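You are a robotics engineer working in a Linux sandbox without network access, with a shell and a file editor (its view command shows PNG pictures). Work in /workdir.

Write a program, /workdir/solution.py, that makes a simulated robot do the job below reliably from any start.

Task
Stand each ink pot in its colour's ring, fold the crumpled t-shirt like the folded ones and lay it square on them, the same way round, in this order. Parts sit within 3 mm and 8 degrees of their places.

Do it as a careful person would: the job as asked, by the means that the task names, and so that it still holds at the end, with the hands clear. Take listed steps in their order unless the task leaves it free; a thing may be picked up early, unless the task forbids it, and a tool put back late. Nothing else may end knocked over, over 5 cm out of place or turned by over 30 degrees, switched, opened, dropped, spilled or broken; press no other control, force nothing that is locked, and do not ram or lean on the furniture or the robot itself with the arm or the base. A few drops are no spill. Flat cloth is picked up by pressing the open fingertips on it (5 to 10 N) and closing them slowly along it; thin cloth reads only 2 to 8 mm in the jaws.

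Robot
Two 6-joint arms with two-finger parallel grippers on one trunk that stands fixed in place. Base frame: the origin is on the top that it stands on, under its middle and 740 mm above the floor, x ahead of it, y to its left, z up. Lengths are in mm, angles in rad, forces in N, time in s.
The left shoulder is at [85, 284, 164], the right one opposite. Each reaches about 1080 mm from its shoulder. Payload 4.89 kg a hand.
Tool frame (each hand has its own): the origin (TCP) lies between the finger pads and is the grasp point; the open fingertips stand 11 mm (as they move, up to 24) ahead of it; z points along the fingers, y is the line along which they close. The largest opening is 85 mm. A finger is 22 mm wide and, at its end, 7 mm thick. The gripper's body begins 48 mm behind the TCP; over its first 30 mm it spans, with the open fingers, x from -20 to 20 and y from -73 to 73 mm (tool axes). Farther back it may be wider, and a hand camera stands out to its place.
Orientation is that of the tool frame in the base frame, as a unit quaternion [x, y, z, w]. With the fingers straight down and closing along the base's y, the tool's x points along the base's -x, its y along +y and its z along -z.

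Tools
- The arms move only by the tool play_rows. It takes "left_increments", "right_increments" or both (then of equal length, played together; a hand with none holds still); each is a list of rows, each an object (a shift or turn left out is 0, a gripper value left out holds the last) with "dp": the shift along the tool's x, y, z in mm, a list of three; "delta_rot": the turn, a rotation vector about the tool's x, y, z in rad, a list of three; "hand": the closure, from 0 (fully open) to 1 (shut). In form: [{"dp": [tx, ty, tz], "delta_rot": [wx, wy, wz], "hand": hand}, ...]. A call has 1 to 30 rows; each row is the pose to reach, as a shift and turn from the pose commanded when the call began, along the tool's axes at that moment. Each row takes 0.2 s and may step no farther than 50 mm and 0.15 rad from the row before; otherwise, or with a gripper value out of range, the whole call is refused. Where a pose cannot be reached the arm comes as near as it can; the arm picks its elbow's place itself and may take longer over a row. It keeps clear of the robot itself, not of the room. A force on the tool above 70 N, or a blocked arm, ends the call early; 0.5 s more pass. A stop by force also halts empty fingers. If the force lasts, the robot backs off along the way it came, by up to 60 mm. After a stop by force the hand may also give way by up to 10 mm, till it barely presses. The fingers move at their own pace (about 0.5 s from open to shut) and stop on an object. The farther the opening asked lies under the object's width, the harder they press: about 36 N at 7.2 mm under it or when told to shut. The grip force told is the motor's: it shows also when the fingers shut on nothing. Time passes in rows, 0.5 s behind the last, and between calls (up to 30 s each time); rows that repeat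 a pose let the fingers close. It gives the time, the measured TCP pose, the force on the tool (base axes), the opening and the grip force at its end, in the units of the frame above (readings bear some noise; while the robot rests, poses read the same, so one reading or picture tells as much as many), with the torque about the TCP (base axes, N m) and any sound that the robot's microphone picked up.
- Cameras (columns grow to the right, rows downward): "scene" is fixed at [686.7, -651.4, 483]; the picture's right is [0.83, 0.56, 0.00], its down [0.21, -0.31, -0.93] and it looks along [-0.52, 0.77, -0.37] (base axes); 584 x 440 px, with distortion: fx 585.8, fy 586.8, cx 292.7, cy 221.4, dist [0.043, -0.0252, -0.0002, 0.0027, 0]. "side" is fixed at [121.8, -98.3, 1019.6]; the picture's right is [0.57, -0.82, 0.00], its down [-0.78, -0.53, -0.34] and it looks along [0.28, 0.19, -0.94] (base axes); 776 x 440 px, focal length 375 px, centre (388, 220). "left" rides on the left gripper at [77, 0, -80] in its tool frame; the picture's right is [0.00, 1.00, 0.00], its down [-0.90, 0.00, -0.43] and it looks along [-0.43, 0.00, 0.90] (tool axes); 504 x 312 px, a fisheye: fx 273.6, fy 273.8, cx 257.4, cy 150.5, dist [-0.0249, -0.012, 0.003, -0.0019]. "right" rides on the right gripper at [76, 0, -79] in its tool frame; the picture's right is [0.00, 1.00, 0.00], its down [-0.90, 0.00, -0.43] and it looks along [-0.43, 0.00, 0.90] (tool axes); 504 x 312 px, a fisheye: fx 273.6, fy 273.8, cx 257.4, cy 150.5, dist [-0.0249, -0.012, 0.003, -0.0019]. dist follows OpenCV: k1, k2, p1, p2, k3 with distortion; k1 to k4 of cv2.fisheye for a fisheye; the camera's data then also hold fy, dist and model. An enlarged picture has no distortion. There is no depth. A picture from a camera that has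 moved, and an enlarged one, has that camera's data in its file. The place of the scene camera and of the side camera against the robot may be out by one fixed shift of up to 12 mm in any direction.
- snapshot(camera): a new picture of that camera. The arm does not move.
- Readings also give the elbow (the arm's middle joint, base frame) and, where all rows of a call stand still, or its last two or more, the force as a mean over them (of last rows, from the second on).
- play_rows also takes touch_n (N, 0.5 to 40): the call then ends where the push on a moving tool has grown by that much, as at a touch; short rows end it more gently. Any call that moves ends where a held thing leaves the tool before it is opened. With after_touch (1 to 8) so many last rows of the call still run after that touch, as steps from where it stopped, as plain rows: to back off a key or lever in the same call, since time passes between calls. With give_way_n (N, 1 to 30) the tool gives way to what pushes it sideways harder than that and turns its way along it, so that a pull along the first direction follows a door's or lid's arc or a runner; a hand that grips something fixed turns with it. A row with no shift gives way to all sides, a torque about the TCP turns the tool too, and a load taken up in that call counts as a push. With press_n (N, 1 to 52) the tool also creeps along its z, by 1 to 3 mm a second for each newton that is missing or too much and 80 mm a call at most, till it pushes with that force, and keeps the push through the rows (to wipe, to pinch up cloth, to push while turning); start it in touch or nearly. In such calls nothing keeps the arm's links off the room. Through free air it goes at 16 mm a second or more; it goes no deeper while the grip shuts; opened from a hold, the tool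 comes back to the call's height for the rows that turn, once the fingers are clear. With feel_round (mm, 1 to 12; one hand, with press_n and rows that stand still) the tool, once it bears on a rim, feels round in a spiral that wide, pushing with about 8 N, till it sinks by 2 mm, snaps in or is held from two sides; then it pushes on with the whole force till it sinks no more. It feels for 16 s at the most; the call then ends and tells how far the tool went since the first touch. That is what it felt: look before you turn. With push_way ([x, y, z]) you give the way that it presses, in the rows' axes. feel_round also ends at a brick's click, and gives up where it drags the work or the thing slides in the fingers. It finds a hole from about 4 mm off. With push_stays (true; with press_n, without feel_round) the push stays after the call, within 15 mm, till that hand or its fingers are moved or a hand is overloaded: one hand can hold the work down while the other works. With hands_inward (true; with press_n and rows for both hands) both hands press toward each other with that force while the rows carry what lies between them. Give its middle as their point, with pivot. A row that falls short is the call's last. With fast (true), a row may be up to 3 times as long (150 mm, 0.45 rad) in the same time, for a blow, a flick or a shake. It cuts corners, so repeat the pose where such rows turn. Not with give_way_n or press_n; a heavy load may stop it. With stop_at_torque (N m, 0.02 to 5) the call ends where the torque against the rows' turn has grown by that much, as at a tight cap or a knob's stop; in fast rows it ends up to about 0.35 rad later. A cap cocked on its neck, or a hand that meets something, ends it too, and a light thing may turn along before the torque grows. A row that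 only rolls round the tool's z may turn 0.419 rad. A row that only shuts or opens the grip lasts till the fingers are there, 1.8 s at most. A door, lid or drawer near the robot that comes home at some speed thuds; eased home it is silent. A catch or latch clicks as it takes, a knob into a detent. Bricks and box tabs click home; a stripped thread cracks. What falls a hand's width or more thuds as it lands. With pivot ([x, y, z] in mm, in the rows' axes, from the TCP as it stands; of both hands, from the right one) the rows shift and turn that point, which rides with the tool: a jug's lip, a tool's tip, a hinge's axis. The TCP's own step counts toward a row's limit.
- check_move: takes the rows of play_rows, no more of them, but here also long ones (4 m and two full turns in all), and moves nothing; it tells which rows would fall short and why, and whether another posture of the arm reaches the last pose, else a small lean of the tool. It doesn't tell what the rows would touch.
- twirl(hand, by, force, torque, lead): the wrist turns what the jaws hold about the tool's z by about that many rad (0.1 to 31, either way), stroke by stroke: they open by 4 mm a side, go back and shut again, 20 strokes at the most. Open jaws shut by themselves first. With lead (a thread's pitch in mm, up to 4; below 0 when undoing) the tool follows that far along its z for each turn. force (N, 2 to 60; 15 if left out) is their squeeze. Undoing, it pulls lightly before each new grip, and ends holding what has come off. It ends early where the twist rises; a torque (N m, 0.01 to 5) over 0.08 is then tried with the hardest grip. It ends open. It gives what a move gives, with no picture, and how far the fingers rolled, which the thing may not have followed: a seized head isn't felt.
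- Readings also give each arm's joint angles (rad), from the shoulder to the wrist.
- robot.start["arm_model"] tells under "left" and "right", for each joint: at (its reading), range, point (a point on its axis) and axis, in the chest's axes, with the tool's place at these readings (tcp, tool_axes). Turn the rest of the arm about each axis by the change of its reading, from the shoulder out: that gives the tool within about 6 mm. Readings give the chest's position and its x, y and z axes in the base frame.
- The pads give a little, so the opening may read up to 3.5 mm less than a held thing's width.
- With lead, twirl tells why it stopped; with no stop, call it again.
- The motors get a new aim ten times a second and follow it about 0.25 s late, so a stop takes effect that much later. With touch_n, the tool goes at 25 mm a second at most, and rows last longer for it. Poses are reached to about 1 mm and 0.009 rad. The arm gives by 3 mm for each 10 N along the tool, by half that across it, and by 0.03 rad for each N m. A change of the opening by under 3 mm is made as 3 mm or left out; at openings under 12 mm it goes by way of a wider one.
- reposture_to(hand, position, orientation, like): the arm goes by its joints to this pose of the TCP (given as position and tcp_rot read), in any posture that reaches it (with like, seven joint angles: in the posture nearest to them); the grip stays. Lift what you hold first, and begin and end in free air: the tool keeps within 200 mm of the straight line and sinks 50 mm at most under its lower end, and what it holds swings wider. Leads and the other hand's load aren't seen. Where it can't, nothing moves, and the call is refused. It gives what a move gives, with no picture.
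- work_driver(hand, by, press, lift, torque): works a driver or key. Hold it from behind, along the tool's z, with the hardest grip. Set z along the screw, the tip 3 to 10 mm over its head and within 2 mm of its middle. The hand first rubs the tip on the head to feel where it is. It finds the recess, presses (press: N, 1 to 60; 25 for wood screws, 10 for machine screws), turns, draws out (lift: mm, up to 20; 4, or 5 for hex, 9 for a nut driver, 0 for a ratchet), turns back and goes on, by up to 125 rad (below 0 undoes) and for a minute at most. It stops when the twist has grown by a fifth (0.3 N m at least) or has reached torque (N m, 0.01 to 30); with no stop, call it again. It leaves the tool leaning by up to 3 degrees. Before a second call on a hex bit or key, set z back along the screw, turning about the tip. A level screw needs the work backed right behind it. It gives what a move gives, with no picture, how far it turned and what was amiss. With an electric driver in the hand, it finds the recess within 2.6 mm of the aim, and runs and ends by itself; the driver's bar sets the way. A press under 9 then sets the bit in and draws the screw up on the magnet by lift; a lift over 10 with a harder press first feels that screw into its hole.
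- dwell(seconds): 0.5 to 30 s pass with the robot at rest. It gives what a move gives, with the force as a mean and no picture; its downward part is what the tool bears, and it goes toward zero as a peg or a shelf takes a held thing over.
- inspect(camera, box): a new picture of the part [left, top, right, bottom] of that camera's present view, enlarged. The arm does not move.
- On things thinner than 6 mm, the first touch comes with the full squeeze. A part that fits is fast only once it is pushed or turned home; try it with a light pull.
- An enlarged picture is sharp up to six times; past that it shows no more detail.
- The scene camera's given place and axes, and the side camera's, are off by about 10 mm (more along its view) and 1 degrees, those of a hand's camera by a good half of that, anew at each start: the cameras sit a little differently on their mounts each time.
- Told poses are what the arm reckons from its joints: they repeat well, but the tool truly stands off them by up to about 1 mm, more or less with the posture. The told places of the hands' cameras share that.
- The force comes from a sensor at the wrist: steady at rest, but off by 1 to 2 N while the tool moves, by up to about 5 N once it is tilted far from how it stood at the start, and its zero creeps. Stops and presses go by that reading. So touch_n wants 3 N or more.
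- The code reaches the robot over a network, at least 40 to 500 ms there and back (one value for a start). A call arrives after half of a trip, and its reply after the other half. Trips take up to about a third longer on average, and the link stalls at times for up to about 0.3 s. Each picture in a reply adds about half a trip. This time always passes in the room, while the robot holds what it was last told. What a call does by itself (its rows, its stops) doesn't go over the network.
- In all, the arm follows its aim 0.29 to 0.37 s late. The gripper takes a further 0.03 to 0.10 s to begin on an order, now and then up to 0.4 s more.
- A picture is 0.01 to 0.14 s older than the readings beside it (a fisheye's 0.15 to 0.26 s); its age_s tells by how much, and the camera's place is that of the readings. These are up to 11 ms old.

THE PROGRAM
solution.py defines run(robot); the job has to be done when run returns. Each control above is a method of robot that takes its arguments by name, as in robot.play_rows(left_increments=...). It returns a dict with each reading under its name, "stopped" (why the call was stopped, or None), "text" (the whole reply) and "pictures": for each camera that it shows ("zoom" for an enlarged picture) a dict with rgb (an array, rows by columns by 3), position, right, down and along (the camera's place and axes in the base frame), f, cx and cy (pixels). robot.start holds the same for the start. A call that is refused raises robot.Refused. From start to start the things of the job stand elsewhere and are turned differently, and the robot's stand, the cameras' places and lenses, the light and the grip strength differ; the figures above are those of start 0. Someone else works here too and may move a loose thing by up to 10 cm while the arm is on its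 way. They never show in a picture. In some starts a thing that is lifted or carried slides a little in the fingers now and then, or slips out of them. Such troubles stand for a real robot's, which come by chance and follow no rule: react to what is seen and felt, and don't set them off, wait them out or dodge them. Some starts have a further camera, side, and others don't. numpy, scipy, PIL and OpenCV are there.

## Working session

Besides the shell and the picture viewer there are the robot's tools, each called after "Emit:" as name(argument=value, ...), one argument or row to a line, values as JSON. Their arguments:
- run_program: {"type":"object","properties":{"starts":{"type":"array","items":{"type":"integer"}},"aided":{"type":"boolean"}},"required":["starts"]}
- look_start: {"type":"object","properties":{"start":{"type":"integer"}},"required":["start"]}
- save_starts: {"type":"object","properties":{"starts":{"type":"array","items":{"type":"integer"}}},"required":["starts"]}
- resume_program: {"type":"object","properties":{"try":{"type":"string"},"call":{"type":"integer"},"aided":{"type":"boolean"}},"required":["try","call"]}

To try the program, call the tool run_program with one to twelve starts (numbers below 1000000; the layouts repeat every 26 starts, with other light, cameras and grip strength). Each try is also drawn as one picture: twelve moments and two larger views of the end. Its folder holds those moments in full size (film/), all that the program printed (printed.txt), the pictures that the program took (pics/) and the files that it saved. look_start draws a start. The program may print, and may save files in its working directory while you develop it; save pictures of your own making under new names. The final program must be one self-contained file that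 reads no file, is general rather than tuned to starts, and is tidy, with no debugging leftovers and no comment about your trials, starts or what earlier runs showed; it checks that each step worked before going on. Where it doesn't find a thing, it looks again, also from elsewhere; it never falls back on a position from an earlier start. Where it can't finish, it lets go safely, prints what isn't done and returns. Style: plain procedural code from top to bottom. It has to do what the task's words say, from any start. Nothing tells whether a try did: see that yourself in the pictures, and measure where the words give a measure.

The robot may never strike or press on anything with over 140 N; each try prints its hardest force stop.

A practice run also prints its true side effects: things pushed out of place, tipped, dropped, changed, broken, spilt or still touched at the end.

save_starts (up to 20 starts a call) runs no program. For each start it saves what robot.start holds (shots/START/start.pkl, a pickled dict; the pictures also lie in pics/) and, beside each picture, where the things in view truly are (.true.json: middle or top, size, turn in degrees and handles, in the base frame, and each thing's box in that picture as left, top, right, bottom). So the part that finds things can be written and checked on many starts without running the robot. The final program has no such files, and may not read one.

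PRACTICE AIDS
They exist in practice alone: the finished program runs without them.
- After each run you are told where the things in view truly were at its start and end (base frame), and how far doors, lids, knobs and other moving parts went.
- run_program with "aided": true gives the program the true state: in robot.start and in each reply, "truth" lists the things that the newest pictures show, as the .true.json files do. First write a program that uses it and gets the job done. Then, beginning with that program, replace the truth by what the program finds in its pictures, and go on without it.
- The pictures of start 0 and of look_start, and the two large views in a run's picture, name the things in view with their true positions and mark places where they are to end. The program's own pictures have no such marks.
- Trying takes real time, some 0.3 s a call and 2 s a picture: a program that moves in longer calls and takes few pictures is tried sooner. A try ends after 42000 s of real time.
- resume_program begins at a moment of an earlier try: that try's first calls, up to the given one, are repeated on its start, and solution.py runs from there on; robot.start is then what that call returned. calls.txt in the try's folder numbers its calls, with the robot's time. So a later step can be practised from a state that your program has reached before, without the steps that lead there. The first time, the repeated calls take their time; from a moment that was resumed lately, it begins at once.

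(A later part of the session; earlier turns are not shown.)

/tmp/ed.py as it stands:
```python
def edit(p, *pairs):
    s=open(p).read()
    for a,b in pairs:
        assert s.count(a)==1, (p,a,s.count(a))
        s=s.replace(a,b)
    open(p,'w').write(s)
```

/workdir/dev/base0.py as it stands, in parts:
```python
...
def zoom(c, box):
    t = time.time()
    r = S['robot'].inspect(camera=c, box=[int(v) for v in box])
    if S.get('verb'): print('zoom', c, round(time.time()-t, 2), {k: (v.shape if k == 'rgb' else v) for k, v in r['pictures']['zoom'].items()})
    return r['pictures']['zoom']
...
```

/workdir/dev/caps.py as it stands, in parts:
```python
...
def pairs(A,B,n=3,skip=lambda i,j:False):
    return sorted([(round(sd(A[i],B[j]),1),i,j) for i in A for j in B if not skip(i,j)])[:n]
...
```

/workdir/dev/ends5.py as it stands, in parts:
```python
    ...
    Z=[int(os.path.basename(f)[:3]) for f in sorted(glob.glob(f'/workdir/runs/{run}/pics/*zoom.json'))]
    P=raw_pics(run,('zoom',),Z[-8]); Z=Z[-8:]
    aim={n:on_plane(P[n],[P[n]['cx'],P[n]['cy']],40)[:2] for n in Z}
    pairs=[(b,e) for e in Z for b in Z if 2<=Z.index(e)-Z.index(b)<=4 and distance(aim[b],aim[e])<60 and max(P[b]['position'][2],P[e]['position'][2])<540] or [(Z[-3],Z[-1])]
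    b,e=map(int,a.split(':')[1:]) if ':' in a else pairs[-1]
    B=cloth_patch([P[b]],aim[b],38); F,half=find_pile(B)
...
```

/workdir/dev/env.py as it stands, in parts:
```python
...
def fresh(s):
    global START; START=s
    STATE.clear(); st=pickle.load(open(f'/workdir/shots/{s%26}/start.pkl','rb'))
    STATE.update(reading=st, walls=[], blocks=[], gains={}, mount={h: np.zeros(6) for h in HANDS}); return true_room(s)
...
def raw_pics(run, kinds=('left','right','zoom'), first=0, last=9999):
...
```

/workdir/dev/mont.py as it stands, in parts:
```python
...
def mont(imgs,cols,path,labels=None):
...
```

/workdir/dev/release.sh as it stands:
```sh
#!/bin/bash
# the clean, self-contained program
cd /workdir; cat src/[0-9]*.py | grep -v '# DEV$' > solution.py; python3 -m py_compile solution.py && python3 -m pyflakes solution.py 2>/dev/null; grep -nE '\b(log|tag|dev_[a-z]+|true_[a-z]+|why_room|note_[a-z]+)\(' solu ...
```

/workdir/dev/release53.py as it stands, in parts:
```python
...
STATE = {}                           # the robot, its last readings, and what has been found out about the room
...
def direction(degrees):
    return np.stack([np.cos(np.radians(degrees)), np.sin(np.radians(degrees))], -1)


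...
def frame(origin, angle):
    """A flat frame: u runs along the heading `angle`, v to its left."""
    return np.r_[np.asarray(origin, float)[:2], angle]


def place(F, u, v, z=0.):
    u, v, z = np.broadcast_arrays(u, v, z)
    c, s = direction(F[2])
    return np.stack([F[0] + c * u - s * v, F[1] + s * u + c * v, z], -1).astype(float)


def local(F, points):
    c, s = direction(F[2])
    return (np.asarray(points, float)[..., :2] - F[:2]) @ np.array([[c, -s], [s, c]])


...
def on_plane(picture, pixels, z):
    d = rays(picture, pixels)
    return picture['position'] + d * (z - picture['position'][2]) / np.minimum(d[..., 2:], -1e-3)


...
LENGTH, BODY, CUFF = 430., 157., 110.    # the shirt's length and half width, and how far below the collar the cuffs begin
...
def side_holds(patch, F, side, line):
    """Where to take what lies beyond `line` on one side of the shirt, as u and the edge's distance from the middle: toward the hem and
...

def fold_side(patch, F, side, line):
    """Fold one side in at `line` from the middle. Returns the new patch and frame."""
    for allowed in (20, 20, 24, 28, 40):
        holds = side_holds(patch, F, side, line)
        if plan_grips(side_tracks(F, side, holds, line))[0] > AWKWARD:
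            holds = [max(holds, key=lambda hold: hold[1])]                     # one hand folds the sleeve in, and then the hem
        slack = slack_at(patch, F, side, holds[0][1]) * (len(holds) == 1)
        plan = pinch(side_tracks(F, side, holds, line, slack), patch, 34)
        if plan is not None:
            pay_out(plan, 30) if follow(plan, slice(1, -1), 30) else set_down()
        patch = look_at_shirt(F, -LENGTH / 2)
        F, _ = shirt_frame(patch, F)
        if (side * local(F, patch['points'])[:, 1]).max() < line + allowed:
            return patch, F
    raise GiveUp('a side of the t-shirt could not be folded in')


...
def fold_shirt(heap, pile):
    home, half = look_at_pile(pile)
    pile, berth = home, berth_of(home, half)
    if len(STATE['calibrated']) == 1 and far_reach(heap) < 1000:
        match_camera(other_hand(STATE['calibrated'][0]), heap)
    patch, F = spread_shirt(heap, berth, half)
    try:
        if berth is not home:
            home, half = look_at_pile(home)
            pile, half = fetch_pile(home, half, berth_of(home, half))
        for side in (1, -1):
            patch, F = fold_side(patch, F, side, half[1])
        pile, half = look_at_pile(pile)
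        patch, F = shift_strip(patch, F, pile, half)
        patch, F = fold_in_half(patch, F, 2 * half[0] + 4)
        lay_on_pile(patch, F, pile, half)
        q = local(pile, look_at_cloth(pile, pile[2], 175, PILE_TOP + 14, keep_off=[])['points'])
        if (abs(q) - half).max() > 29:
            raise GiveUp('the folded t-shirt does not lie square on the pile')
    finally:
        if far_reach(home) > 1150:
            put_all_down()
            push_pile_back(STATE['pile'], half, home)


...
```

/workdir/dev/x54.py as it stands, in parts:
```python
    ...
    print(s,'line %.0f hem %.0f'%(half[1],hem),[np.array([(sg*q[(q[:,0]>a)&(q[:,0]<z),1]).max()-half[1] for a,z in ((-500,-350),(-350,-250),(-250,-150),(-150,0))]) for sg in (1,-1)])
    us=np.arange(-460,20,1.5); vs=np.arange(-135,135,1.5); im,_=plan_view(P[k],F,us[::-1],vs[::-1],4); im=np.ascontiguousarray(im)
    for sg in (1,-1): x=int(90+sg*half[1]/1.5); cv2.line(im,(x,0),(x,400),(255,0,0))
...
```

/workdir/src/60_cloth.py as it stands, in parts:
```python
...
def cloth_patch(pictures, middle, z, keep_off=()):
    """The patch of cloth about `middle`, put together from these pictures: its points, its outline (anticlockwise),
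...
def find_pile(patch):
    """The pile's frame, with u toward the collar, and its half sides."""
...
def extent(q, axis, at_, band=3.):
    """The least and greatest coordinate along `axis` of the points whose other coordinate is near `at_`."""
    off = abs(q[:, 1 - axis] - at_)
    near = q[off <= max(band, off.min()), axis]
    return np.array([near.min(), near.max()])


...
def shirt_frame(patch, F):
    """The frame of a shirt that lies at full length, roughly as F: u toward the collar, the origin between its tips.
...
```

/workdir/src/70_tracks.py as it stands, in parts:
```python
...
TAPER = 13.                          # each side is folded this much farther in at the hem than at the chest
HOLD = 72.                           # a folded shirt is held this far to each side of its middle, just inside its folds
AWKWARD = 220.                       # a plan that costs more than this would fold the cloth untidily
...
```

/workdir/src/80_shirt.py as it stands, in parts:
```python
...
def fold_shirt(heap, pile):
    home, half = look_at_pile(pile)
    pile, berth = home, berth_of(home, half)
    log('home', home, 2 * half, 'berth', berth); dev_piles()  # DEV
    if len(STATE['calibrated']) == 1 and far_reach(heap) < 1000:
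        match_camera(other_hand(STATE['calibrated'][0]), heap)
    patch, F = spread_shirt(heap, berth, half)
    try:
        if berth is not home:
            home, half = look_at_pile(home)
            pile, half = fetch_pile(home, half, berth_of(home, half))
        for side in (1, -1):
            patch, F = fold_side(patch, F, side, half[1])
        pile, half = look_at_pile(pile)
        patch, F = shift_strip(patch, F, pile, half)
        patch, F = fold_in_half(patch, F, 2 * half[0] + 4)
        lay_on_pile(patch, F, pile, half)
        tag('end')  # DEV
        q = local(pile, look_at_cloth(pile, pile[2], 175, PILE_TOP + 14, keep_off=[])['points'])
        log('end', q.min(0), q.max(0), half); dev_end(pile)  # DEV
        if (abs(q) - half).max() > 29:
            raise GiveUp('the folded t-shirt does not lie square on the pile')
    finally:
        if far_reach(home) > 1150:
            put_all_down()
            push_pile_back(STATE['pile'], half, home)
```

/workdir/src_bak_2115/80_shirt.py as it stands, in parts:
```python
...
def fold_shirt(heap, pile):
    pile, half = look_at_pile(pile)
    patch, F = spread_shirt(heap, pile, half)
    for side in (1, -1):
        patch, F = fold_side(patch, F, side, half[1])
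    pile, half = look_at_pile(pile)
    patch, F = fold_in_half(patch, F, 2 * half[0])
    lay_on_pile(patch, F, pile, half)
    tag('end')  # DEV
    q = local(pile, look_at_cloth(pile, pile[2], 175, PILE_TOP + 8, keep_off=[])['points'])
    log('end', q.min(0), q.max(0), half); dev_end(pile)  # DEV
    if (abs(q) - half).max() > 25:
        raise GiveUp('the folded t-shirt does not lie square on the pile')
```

View /workdir/view/b.png

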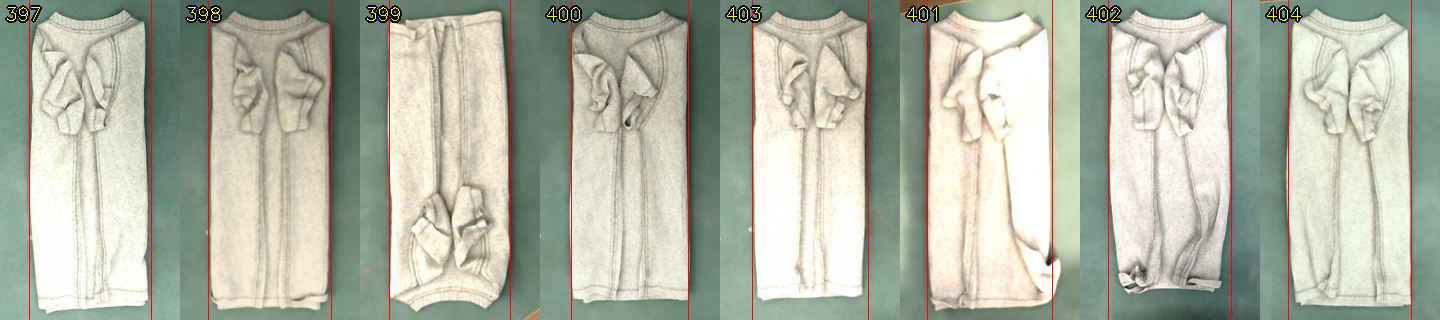

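```bash
cd /workdir; cat > dev/x55.py <<'E'
import os; os.environ['QUIET']='1'
exec(open('/workdir/dev/env.py').read())
jobs=[('053',s,None) for s in (397,398,399,400,403)]+[('053',401,(184,202,204)),('053',402,(192,210,212)),('053',404,(187,206,208))]
ims=[];labs=[]
for r,s,zs in jobs:
    run=f'{r}_start{s}'; T=fresh(s); U=direction(T[2]); STATE['edges']=[(U,U@place(T,570,0)[:2])]+STATE['walls'][1:]
    Z=[int(os.path.basename(f)[:3]) for f in sorted(glob.glob(f'/workdir/runs/{run}/pics/*zoom.json'))]
    j,k,b=zs or Z[-5:-2]
    P=raw_pics(run,('zoom',),j,b)
    aim={n:on_plane(P[n],[P[n]['cx'],P[n]['cy']],z)[:2] for n,z in ((b,40),(k,4),(j,4))}
    _,half=find_pile(cloth_patch([P[b]],aim[b],38))
    K=cloth_patch([P[k]],aim[k],4.); J=cloth_patch([P[j]],aim[j],4.)
    c,sd,an=cv2.minAreaRect(K['outline'].astype(np.float32)); G=frame(c,an+90*(sd[1]>sd[0])); q=local(G,K['points'])
    w=[np.ptp(extent(q,1,sg*(np.ptp(q[:,0])/2-10))) for sg in (1,-1)]
    G=frame(G,G[2]+180*((w[0]>w[1])!=(s==399))); G,hem=shirt_frame(K,G); F,hem=shirt_frame(J,G); q=local(F,J['points'])
    print(s,'line %.0f hem %.0f'%(half[1],hem),[np.array([(sg*q[(q[:,0]>a)&(q[:,0]<z),1]).max()-half[1] for a,z in ((-500,-350),(-350,-250),(-250,-150),(-150,0))]) for sg in (1,-1)])
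E
export OMP_NUM_THREADS=1; python3 dev/x55.py; grep -h "edges" runs/051_start3{65,66,75,79,86}/printed.txt | grep "^ *[0-9.]* *frame\|frame" | cut -c1-230 | head -40
```

```text
397 line 92 hem -442 [array([ 3.2,  5.2,  4.9, -0.6]), array([ 71.4,  69.8,  95.4, 100.2])]
398 line 93 hem -442 [array([-4.7, -3.9, -3.5, -4.8]), array([ 67.1,  68.7, 102.3,  99.8])]
399 line 90 hem -441 [array([4. , 4.9, 3.4, 1.1]), array([ 70. ,  70.5, 106.7, 105.5])]
400 line 88 hem -431 [array([ 1.8,  2.3, -1.2, -3.1]), array([ 73.2,  72. , 110.6, 110.5])]
403 line 87 hem -425 [array([-9.1, -6.4, -5. , -3.3]), array([74. , 74.1, 89.7, 96.4])]
401 line 94 hem -447 [array([-7.8, -6. , -6.1, -5. ]), array([ 66. ,  66.4, 102.1, 122.7])]
402 line 93 hem -417 [array([-17.4,  -7.9,  -6. ,  -5.8]), array([ 68.7,  67.9,  98. , 101.2])]
404 line 92 hem -443 [array([-23.7, -11.9, -10.6,  -7.9]), array([ 66. ,  68.1, 102.6, 108.4])]
```

```bash
cd /workdir; python3 - <<'E'
exec(open('/tmp/ed.py').read())
edit('src/80_shirt.py',
('''        if (side * local(F, patch['points'])[:, 1]).max() < line + allowed:
''','''        if overhang(patch, F, side, line) < allowed:
'''),
('''def fold_side(patch, F, side, line):
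''','''def overhang(patch, F, side, line):
    """How far one side reaches beyond `line`. It counts for more toward the hem, which is to end up hidden under the chest."""
    q = local(F, patch['points'])
    return (side * q[:, 1] + np.interp(q[:, 0], [80 - LENGTH, -CUFF], [10, 0])).max() - line


def fold_side(patch, F, side, line):
'''),
("(abs(q) - half).max() > 29","(abs(q) - half).max() > 25"))
edit('dev/x54.py',("    us=np.arange(-460","    print('   overhang',[round(overhang(K,F,sg,half[1])) for sg in (1,-1)], side_holds(K,F,-1,half[1]) if s==401 else '')\n    us=np.arange(-460"))
E
export OMP_NUM_THREADS=1; python3 dev/x54.py | grep overhang; dev/release.sh; grep -n "DEV\|ncall" solution.py; diff dev/release53.py solution.py; cp solution.py dev/release54.py
```

```text
   overhang [6, 6] 
   overhang [6, 6] 
   overhang [13, 11] 
   overhang [11, 12] 
   overhang [5, 5] 
   overhang [9, 23] [(np.float64(-388.47268425202714), np.float64(105.08063515951979))]
   overhang [3, 4] 
   overhang [10, 10] 
2118 solution.py
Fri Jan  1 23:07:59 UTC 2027
2001a2002,2007
> def overhang(patch, F, side, line):
>     """How far one side reaches beyond `line`. It counts for more toward the hem, which is to end up hidden under the chest."""
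>     q = local(F, patch['points'])
>     return (side * q[:, 1] + np.interp(q[:, 0], [80 - LENGTH, -CUFF], [10, 0])).max() - line
> 
> 
2014c2020
<         if (side * local(F, patch['points'])[:, 1]).max() < line + allowed:
---
>         if overhang(patch, F, side, line) < allowed:
2079c2085
<         if (abs(q) - half).max() > 29:
---
>         if (abs(q) - half).max() > 25:
```

Emit:
run_program(
  starts=[405,406,407,408,409,410,411,412],
)

```text
start 405: the program ran to its end; ended at 643 s after 215 calls; force stops 0; side effects: none; picture: runs/054_start405/film.png
truly, at the start (base frame, mm): red ink pot middle [504.0, 471.0, 25.0], turned -7.0 degrees; orange ink pot middle [604.0, 472.0, 25.0], turned -100.0 degrees; green ink pot middle [657.0, 407.0, 25.0], turned 85.0 degrees; teal ink pot middle [660.0, 269.0, 25.0], turned -87.0 degrees; black ink pot middle [720.0, 369.0, 25.0], turned 139.0 degrees; crumpled cream t-shirt middle [811.0, 475.0, 21.0], its own corners (two of the hem, then the upper outer ends) [[835.0, 441.0, 3.0], [859.0, 447.0, 2.0], [871.0, 550.0, 1.0], [826.0, 339.0, 2.0]], the middle of its top edge [777.0, 440.0, 1.0], 28% lying open; ink pot rack middle [532.0, 211.0, 10.0], turned 45.0 degrees
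truly, at the end (base frame, mm): red ink pot middle [608.0, 134.0, 30.0], turned 28.0 degrees; orange ink pot middle [569.0, 173.0, 30.0], turned -174.0 degrees; green ink pot middle [531.0, 210.0, 30.0], turned 20.0 degrees; teal ink pot middle [493.0, 250.0, 30.0], turned -42.0 degrees; black ink pot middle [454.0, 287.0, 30.0], turned 154.0 degrees; crumpled cream t-shirt middle [1096.0, 773.0, 58.0], its own corners (two of the hem, then the upper outer ends) [[965.0, 797.0, 57.0], [1079.0, 891.0, 53.0], [1127.0, 820.0, 69.0], [1084.0, 734.0, 47.0]], the middle of its top edge [1006.0, 833.0, 55.0], 27% lying open; folded cream t-shirt middle [1077.0, 783.0, 31.0], turned 47.0 degrees; folded cream t-shirt middle [1058.0, 785.0, 10.0], turned 47.0 degrees
Done: the ink pots stand in their rings, and the t-shirt lies folded on the pile.

start 406: the program ran to its end; ended at 616 s after 246 calls; force stops 0; side effects: none; picture: runs/054_start406/film.png
truly, at the start (base frame, mm): red ink pot middle [530.0, 391.0, 25.0], turned -136.0 degrees; orange ink pot middle [658.0, 459.0, 25.0], turned 66.0 degrees; green ink pot middle [712.0, 276.0, 25.0], turned -27.0 degrees; teal ink pot middle [836.0, 324.0, 25.0], turned -120.0 degrees; black ink pot middle [724.0, 412.0, 25.0], turned 71.0 degrees; crumpled cream t-shirt middle [786.0, 598.0, 21.0], its own corners (two of the hem, then the upper outer ends) [[802.0, 560.0, 3.0], [827.0, 561.0, 2.0], [860.0, 660.0, 1.0], [772.0, 462.0, 2.0]], the middle of its top edge [746.0, 571.0, 1.0], 28% lying open; ink pot rack middle [567.0, 246.0, 10.0], turned 45.0 degrees
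truly, at the end (base frame, mm): red ink pot middle [642.0, 170.0, 30.0], turned 179.0 degrees; orange ink pot middle [604.0, 208.0, 30.0], turned 53.0 degrees; green ink pot middle [567.0, 245.0, 30.0], turned -32.0 degrees; teal ink pot middle [528.0, 285.0, 30.0], turned -142.0 degrees; black ink pot middle [490.0, 322.0, 30.0], turned 21.0 degrees; crumpled cream t-shirt middle [1113.0, 805.0, 55.0], its own corners (two of the hem, then the upper outer ends) [[989.0, 791.0, 40.0], [1091.0, 934.0, 48.0], [1142.0, 855.0, 58.0], [1073.0, 779.0, 46.0]], the middle of its top edge [1034.0, 877.0, 45.0], 29% lying open; folded cream t-shirt middle [1103.0, 813.0, 31.0], turned 46.0 degrees; folded cream t-shirt middle [1082.0, 813.0, 10.0], turned 47.0 degrees
Done: the ink pots stand in their rings, and the t-shirt lies folded on the pile.

start 407: the program ran to its end; ended at 388 s after 140 calls; force stops 0; side effects: none; picture: runs/054_start407/film.png
truly, at the start (base frame, mm): red ink pot middle [461.0, -58.0, 25.0], turned -121.0 degrees; orange ink pot middle [404.0, -104.0, 25.0], turned 15.0 degrees; green ink pot middle [263.0, 7.0, 25.0], turned 85.0 degrees; teal ink pot middle [193.0, -177.0, 25.0], turned -105.0 degrees; black ink pot middle [353.0, 0.0, 25.0], turned 120.0 degrees; crumpled cream t-shirt middle [285.0, 241.0, 21.0], its own corners (two of the hem, then the upper outer ends) [[326.0, 245.0, 2.0], [332.0, 268.0, 2.0], [249.0, 330.0, 1.0], [410.0, 186.0, 2.0]], the middle of its top edge [298.0, 194.0, 1.0], 28% lying open; ink pot rack middle [377.0, -175.0, 10.0], turned 90.0 degrees
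truly, at the end (base frame, mm): red ink pot middle [485.0, -174.0, 30.0], turned -132.0 degrees; orange ink pot middle [430.0, -174.0, 30.0], turned -55.0 degrees; green ink pot middle [377.0, -173.0, 30.0], turned 55.0 degrees; teal ink pot middle [322.0, -173.0, 30.0], turned -55.0 degrees; black ink pot middle [269.0, -174.0, 30.0], turned 140.0 degrees; crumpled cream t-shirt middle [371.0, 616.0, 56.0], its own corners (two of the hem, then the upper outer ends) [[264.0, 564.0, 54.0], [259.0, 683.0, 47.0], [369.0, 650.0, 50.0], [355.0, 551.0, 58.0]], the middle of its top edge [262.0, 616.0, 54.0], 26% lying open; folded cream t-shirt middle [362.0, 615.0, 31.0], turned 91.0 degrees; folded cream t-shirt middle [352.0, 611.0, 10.0], turned 89.0 degrees
Done: the ink pots stand in their rings, and the t-shirt lies folded on the pile.

start 408: the program ran to its end; ended at 377 s after 162 calls; force stops 0; side effects: none; picture: runs/054_start408/film.png
truly, at the start (base frame, mm): red ink pot middle [475.0, -96.0, 25.0], turned 83.0 degrees; orange ink pot middle [342.0, -5.0, 25.0], turned -33.0 degrees; green ink pot middle [210.0, -5.0, 25.0], turned -9.0 degrees; teal ink pot middle [403.0, 59.0, 25.0], turned 16.0 degrees; black ink pot middle [101.0, -63.0, 25.0], turned 59.0 degrees; crumpled cream t-shirt middle [360.0, 279.0, 21.0], its own corners (two of the hem, then the upper outer ends) [[402.0, 279.0, 2.0], [410.0, 302.0, 2.0], [332.0, 371.0, 1.0], [481.0, 214.0, 2.0]], the middle of its top edge [370.0, 231.0, 1.0], 28% lying open; ink pot rack middle [377.0, -175.0, 10.0], turned 90.0 degrees
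truly, at the end (base frame, mm): red ink pot middle [480.0, -177.0, 30.0], turned 44.0 degrees; orange ink pot middle [426.0, -177.0, 30.0], turned -53.0 degrees; green ink pot middle [372.0, -177.0, 30.0], turned -39.0 degrees; teal ink pot middle [318.0, -176.0, 30.0], turned -4.0 degrees; black ink pot middle [264.0, -176.0, 30.0], turned 29.0 degrees; crumpled cream t-shirt middle [366.0, 622.0, 57.0], its own corners (two of the hem, then the upper outer ends) [[259.0, 546.0, 45.0], [268.0, 649.0, 47.0], [377.0, 659.0, 58.0], [325.0, 558.0, 59.0]], the middle of its top edge [258.0, 654.0, 45.0], 27% lying open; folded cream t-shirt middle [362.0, 615.0, 31.0], turned 91.0 degrees; folded cream t-shirt middle [352.0, 611.0, 10.0], turned 89.0 degrees
Done: the ink pots stand in their rings, and the t-shirt lies folded on the pile.

start 409: the program ran to its end; ended at 377 s after 149 calls; force stops 0; side effects: none; picture: runs/054_start409/film.png
truly, at the start (base frame, mm): red ink pot middle [143.0, -133.0, 25.0], turned -20.0 degrees; orange ink pot middle [221.0, -98.0, 25.0], turned 171.0 degrees; green ink pot middle [378.0, -73.0, 25.0], turned 6.0 degrees; teal ink pot middle [250.0, 76.0, 25.0], turned 75.0 degrees; black ink pot middle [378.0, 64.0, 25.0], turned 110.0 degrees; crumpled cream t-shirt middle [380.0, 279.0, 21.0], its own corners (two of the hem, then the upper outer ends) [[413.0, 254.0, 2.0], [433.0, 267.0, 2.0], [414.0, 369.0, 1.0], [434.0, 153.0, 2.0]], the middle of its top edge [357.0, 236.0, 1.0], 29% lying open; ink pot rack middle [377.0, -175.0, 10.0], turned 90.0 degrees
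truly, at the end (base frame, mm): red ink pot middle [486.0, -176.0, 30.0], turned -59.0 degrees; orange ink pot middle [433.0, -175.0, 30.0], turned 128.0 degrees; green ink pot middle [378.0, -175.0, 30.0], turned -4.0 degrees; teal ink pot middle [325.0, -175.0, 30.0], turned 45.0 degrees; black ink pot middle [271.0, -175.0, 30.0], turned 120.0 degrees; crumpled cream t-shirt middle [383.0, 618.0, 58.0], its own corners (two of the hem, then the upper outer ends) [[295.0, 562.0, 46.0], [275.0, 654.0, 56.0], [385.0, 668.0, 51.0], [386.0, 583.0, 57.0]], the middle of its top edge [272.0, 612.0, 45.0], 26% lying open; folded cream t-shirt middle [362.0, 615.0, 31.0], turned 91.0 degrees; folded cream t-shirt middle [352.0, 611.0, 10.0], turned 89.0 degrees
Done: the ink pots stand in their rings, and the t-shirt lies folded on the pile.

start 410: the program ran to its end; ended at 368 s after 137 calls; force stops 0; side effects: none; picture: runs/054_start410/film.png
truly, at the start (base frame, mm): red ink pot middle [402.0, 44.0, 25.0], turned -111.0 degrees; orange ink pot middle [467.0, 95.0, 25.0], turned -19.0 degrees; green ink pot middle [526.0, -69.0, 25.0], turned -137.0 degrees; teal ink pot middle [182.0, -41.0, 25.0], turned -149.0 degrees; black ink pot middle [281.0, -23.0, 25.0], turned -40.0 degrees; crumpled cream t-shirt middle [311.0, 270.0, 21.0], its own corners (two of the hem, then the upper outer ends) [[352.0, 263.0, 3.0], [364.0, 284.0, 2.0], [299.0, 366.0, 1.0], [418.0, 185.0, 2.0]], the middle of its top edge [312.0, 221.0, 1.0], 28% lying open; ink pot rack middle [377.0, -175.0, 10.0], turned 90.0 degrees
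truly, at the end (base frame, mm): red ink pot middle [482.0, -174.0, 30.0], turned -131.0 degrees; orange ink pot middle [428.0, -174.0, 30.0], turned -28.0 degrees; green ink pot middle [375.0, -173.0, 30.0], turned -136.0 degrees; teal ink pot middle [322.0, -174.0, 30.0], turned -179.0 degrees; black ink pot middle [268.0, -174.0, 30.0], turned -9.0 degrees; crumpled cream t-shirt middle [376.0, 617.0, 57.0], its own corners (two of the hem, then the upper outer ends) [[290.0, 537.0, 52.0], [273.0, 660.0, 49.0], [340.0, 673.0, 57.0], [380.0, 573.0, 57.0]], the middle of its top edge [265.0, 617.0, 43.0], 26% lying open; folded cream t-shirt middle [362.0, 615.0, 31.0], turned 91.0 degrees; folded cream t-shirt middle [352.0, 611.0, 10.0], turned 89.0 degrees
Done: the ink pots stand in their rings, and the t-shirt lies folded on the pile.

start 411: the program ran to its end; ended at 565 s after 198 calls; force stops 0; side effects: none; picture: runs/054_start411/film.png
truly, at the start (base frame, mm): red ink pot middle [568.0, 284.0, 25.0], turned 45.0 degrees; orange ink pot middle [586.0, 383.0, 25.0], turned 100.0 degrees; green ink pot middle [639.0, 235.0, 25.0], turned 178.0 degrees; teal ink pot middle [634.0, 339.0, 25.0], turned 75.0 degrees; black ink pot middle [427.0, 444.0, 25.0], turned -154.0 degrees; crumpled cream t-shirt middle [759.0, 536.0, 21.0], its own corners (two of the hem, then the upper outer ends) [[783.0, 502.0, 2.0], [806.0, 508.0, 2.0], [819.0, 611.0, 1.0], [773.0, 400.0, 2.0]], the middle of its top edge [725.0, 501.0, 1.0], 28% lying open; ink pot rack middle [532.0, 211.0, 10.0], turned 45.0 degrees
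truly, at the end (base frame, mm): red ink pot middle [609.0, 135.0, 30.0], turned 90.0 degrees; orange ink pot middle [570.0, 173.0, 30.0], turned 94.0 degrees; green ink pot middle [532.0, 210.0, 30.0], turned 173.0 degrees; teal ink pot middle [494.0, 249.0, 30.0], turned 70.0 degrees; black ink pot middle [455.0, 287.0, 30.0], turned -170.0 degrees; crumpled cream t-shirt middle [1084.0, 769.0, 57.0], its own corners (two of the hem, then the upper outer ends) [[965.0, 796.0, 49.0], [1075.0, 903.0, 43.0], [1129.0, 837.0, 51.0], [1038.0, 720.0, 53.0]], the middle of its top edge [1006.0, 842.0, 44.0], 29% lying open; folded cream t-shirt middle [1075.0, 772.0, 31.0], turned 46.0 degrees; folded cream t-shirt middle [1058.0, 776.0, 10.0], turned 46.0 degrees
Stopped: the folded t-shirt does not lie square on the pile. Not done: fold the t-shirt and lay it on the pile.

start 412: the program ran to its end; ended at 451 s after 170 calls; force stops 0; side effects: none; picture: runs/054_start412/film.png
truly, at the start (base frame, mm): red ink pot middle [289.0, 50.0, 25.0], turned 164.0 degrees; orange ink pot middle [211.0, 23.0, 25.0], turned 107.0 degrees; green ink pot middle [389.0, 7.0, 25.0], turned 22.0 degrees; teal ink pot middle [271.0, -13.0, 25.0], turned 104.0 degrees; black ink pot middle [110.0, -52.0, 25.0], turned -119.0 degrees; crumpled cream t-shirt middle [276.0, 185.0, 21.0], its own corners (two of the hem, then the upper outer ends) [[315.0, 170.0, 2.0], [331.0, 189.0, 2.0], [282.0, 281.0, 1.0], [365.0, 81.0, 2.0]], the middle of its top edge [268.0, 137.0, 1.0], 28% lying open; ink pot rack middle [277.0, -175.0, 10.0], turned 90.0 degrees
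truly, at the end (base frame, mm): red ink pot middle [385.0, -174.0, 30.0], turned 34.0 degrees; orange ink pot middle [331.0, -176.0, 30.0], turned 77.0 degrees; green ink pot middle [276.0, -175.0, 30.0], turned 31.0 degrees; teal ink pot middle [222.0, -175.0, 30.0], turned 83.0 degrees; black ink pot middle [170.0, -175.0, 30.0], turned -139.0 degrees; crumpled cream t-shirt middle [259.0, 615.0, 56.0], its own corners (two of the hem, then the upper outer ends) [[172.0, 557.0, 47.0], [173.0, 645.0, 56.0], [235.0, 669.0, 61.0], [237.0, 568.0, 50.0]], the middle of its top edge [145.0, 614.0, 36.0], 27% lying open; folded cream t-shirt middle [262.0, 615.0, 31.0], turned 91.0 degrees; folded cream t-shirt middle [252.0, 611.0, 10.0], turned 89.0 degrees
Done: the ink pots stand in their rings, and the t-shirt lies folded on the pile.
```

```bash
cd /workdir; for s in 405 406 411 412; do ls runs/054_start$s/pics | grep zoom.png | tail -11 | cut -c1-3 | tr '\n' ' '; echo; done
python3 - <<'E'
exec(open('/tmp/ed.py').read())
edit('/workdir/dev/ends5.py',("Z[-8]); Z=Z[-8:]","Z[-9]); Z=Z[-9:]"),("    b,e=map(int,a.split(':')[1:]) if ':' in a else pairs[-1]","    if s%26 in (1,2,11,15,21,12,14,16): pairs=[(b,e) for b,e in pairs if Z.index(e)-Z.index(b)>=2 and e<=Z[-3]] or pairs\n    b,e=map(int,a.split(':')[1:]) if ':' in a else pairs[-1]"))
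E
export OMP_NUM_THREADS=1; python3 dev/ends5.py 054 405 406 407 408 409 410 411 412
```

```text
175 184 193 195 203 214 219 231 239 248 254 
208 216 225 233 242 244 251 260 272 282 288 
151 160 169 179 187 190 197 206 218 228 235 
097 099 111 126 140 153 168 175 183 192 206 
405 195 231 pile [214.  176.1] beyond its edges: far -1 collar 0 sides 16 2 size [193. 212.]
406 244 272 pile [222.7 186.7] beyond its edges: far -1 collar 19 sides 11 23 size [225. 230.]
407 151 174 pile [221.7 184.3] beyond its edges: far -4 collar 8 sides 13 1 size [225. 198.]
408 175 198 pile [216.8 180.7] beyond its edges: far 4 collar 7 sides 10 9 size [200. 224.]
409 156 182 pile [225.4 186.9] beyond its edges: far 15 collar 3 sides -0 12 size [237. 198.]
410 148 171 pile [214.3 179.5] beyond its edges: far 12 collar -5 sides 2 10 size [222. 191.]
411 190 218 pile [222.2 183.2] beyond its edges: far -2 collar 3 sides 32 1 size [215. 223.]
412 175 206 pile [218.7 181.4] beyond its edges: far -5 collar 12 sides 14 7 size [226. 198.]
```

View /workdir/view/b.png

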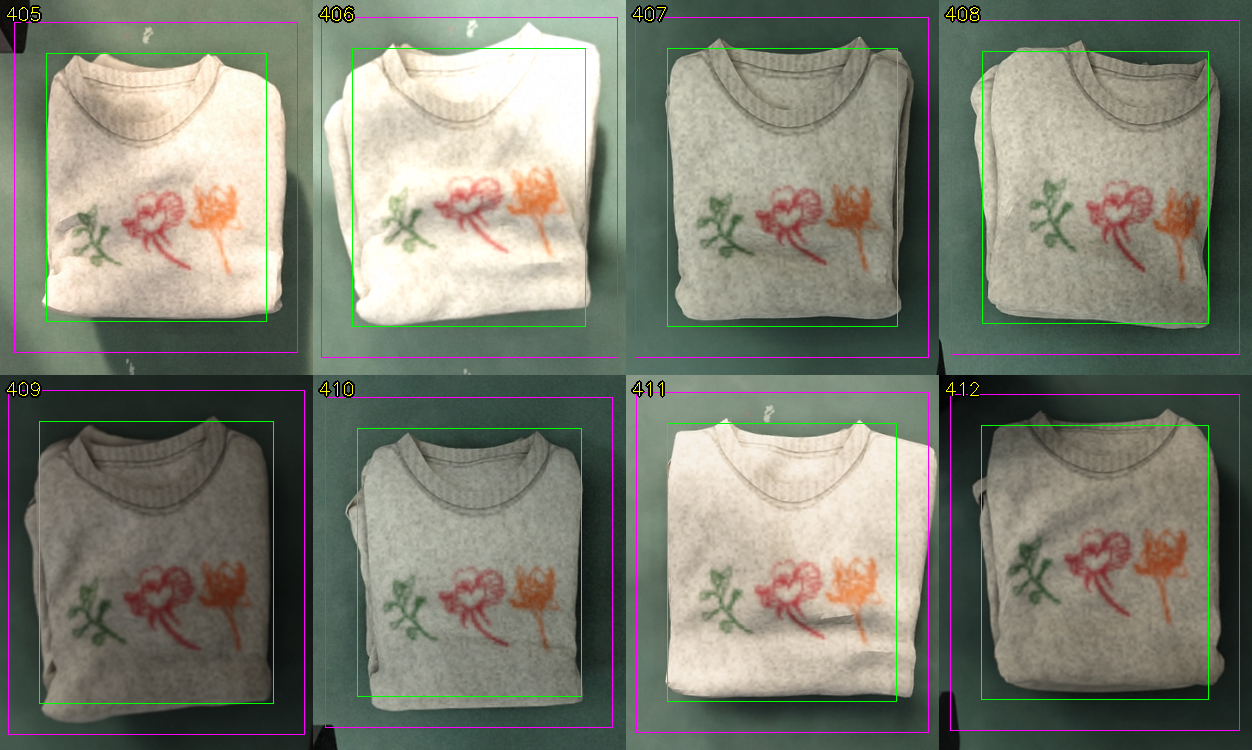

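```bash
cd /workdir; python3 - <<'E'
import glob,cv2,sys
sys.path.insert(0,'dev'); from mont import mont
ims=[];labs=[]
for s,ns in ((411,(169,179,187,197,206,218)),(406,(225,233,242,251,260,272)),(408,None)):
    fs=sorted(glob.glob(f'runs/054_start{s}/pics/*zoom.png'))
    fs=[f for f in fs if int(f.split('/')[-1][:3]) in ns] if ns else [fs[i] for i in (-7,-6,-5,-4,-2,-1)]
    for f in fs:
        im=cv2.imread(f)[:,:,::-1]; ims.append(cv2.resize(im,(320,320),interpolation=cv2.INTER_AREA)); labs.append(f"{s} {f.split('/')[-1][:3]}")
mont(ims,6,'view/a.png',labs)
E
sed -i "s/^jobs=.*/jobs=[('054',s,None) for s in (407,408,409,410,412)]+[('054',405,(193,195)),('054',406,(242,244)),('054',411,(187,190))]/" dev/x54.py; export OMP_NUM_THREADS=1; python3 dev/x54.py
```

```text
407 line 92 hem -444 [array([ 0.7, -0.5, -1.3, -5.8]), array([-1. , -0.8, -1.7, -0.6])]
   overhang [11, 9] 
408 line 90 hem -438 [array([-1.8, -1.9, -2.8, -6.1]), array([-3.9,  0.6, -0.2, -2.3])]
   overhang [8, 8] 
409 line 93 hem -447 [array([-3.1, -1.2, -0.9,  0.8]), array([-1.5, -2.4, -4.4, -2.7])]
   overhang [7, 8] 
410 line 90 hem -436 [array([-0.6, -0.8, -1.1, -5.5]), array([-0.6, -0.1, -1.8, -5.4])]
   overhang [9, 9] 
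412 error ValueError('zero-size array to reduction operation maximum which has no identity')
405 line 88 hem -416 [array([-4.1,  9.4, 14.1, 12.1]), array([1.7, 6.1, 5.9, 1.2])]
   overhang [18, 13] 
406 line 93 hem -439 [array([ 2. ,  3.5,  3.7, -1.1]), array([ 3.8,  3.3,  0.8, -5.9])]
   overhang [12, 14] 
411 line 92 hem -431 [array([-0.2,  2.8,  7.3,  7.1]), array([-0.4,  3.6,  4.3,  2.6])]
   overhang [10, 10] 
```

View /workdir/view/a.png

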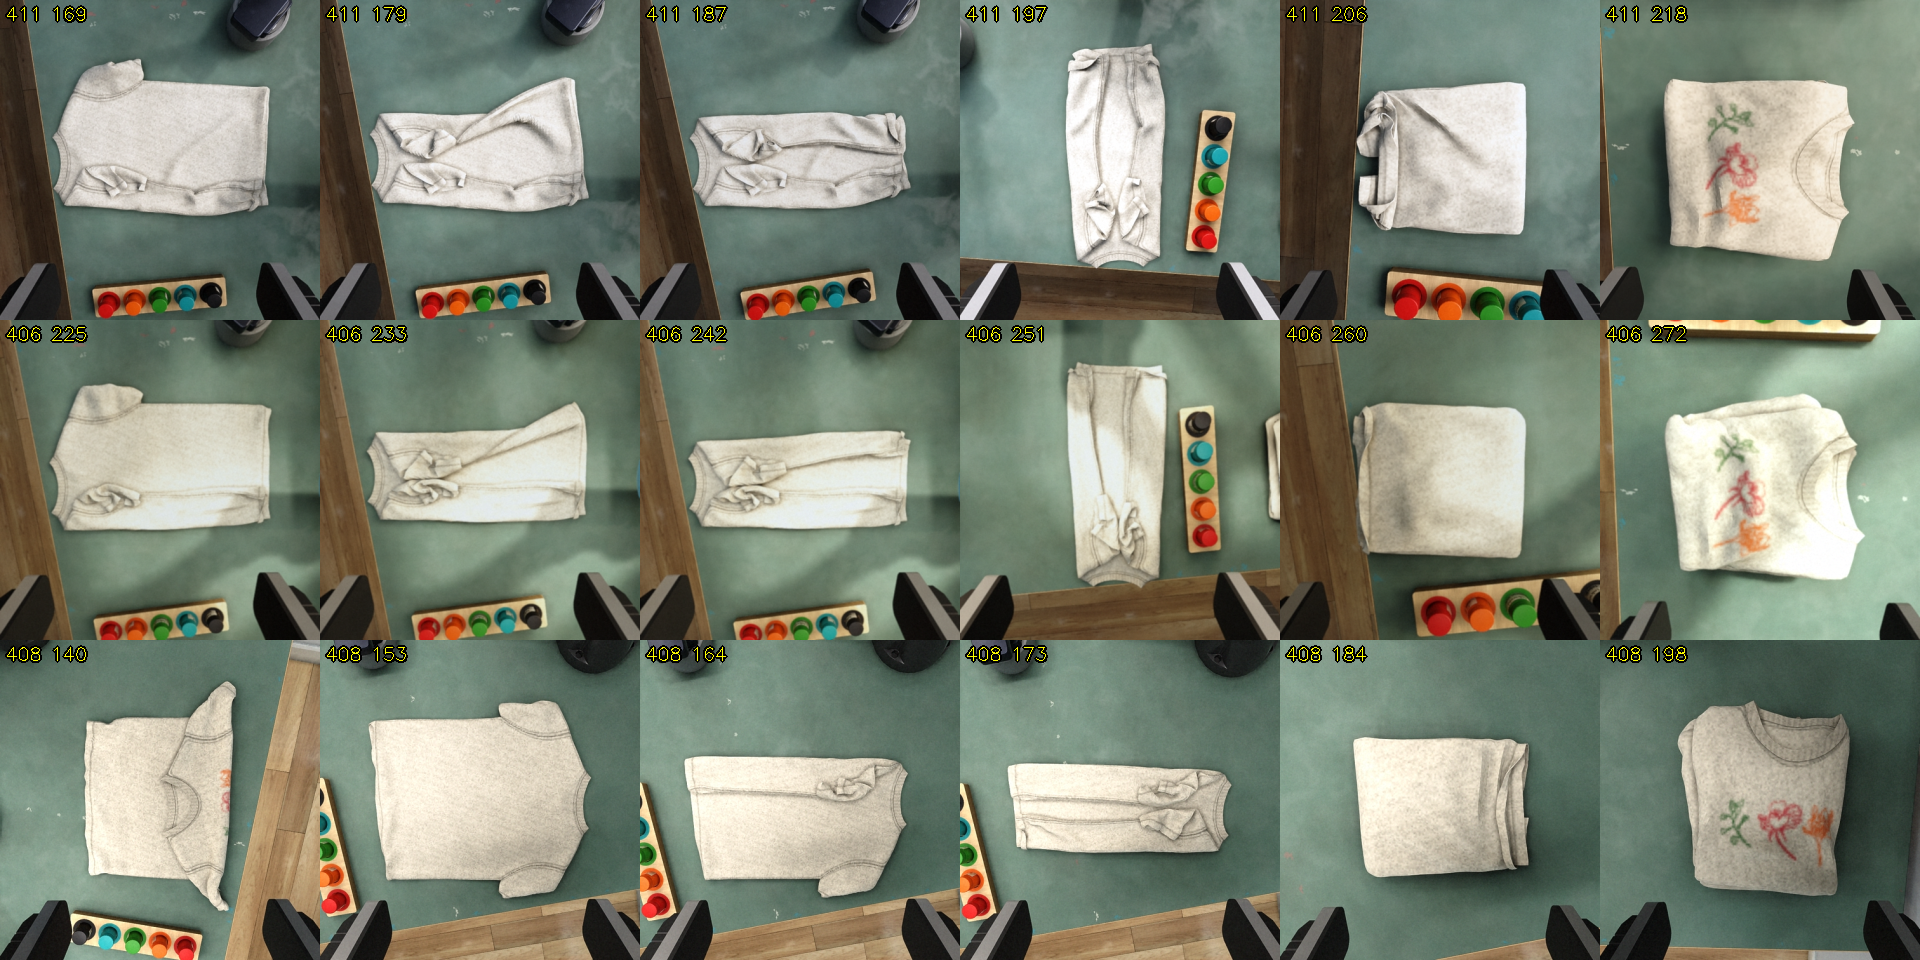

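View /workdir/view/b.png

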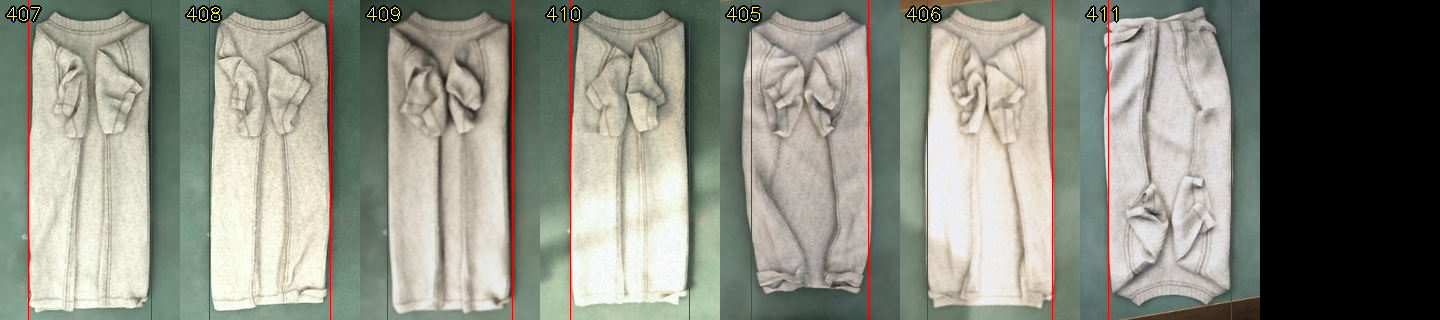

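```bash
cd /workdir; python3 - <<'E'
exec(open('/tmp/ed.py').read())
edit('src/70_tracks.py',("HOLD = 72. ","GIVE = 4.                            # the side folds open by about this much when the shirt is laid on the pile\nHOLD = 72. "))
edit('src/80_shirt.py',("fold_side(patch, F, side, half[1])","fold_side(patch, F, side, half[1] - GIVE)"))
E
dev/release.sh; grep -n "DEV\|ncall" solution.py; grep -cw GIVE solution.py; diff dev/release54.py solution.py; cp solution.py dev/release55.py
```

```text
2119 solution.py
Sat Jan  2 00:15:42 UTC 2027
2
1529a1530
> GIVE = 4.                            # the side folds open by about this much when the shirt is laid on the pile
2079c2080
<             patch, F = fold_side(patch, F, side, half[1])
---
>             patch, F = fold_side(patch, F, side, half[1] - GIVE)
```

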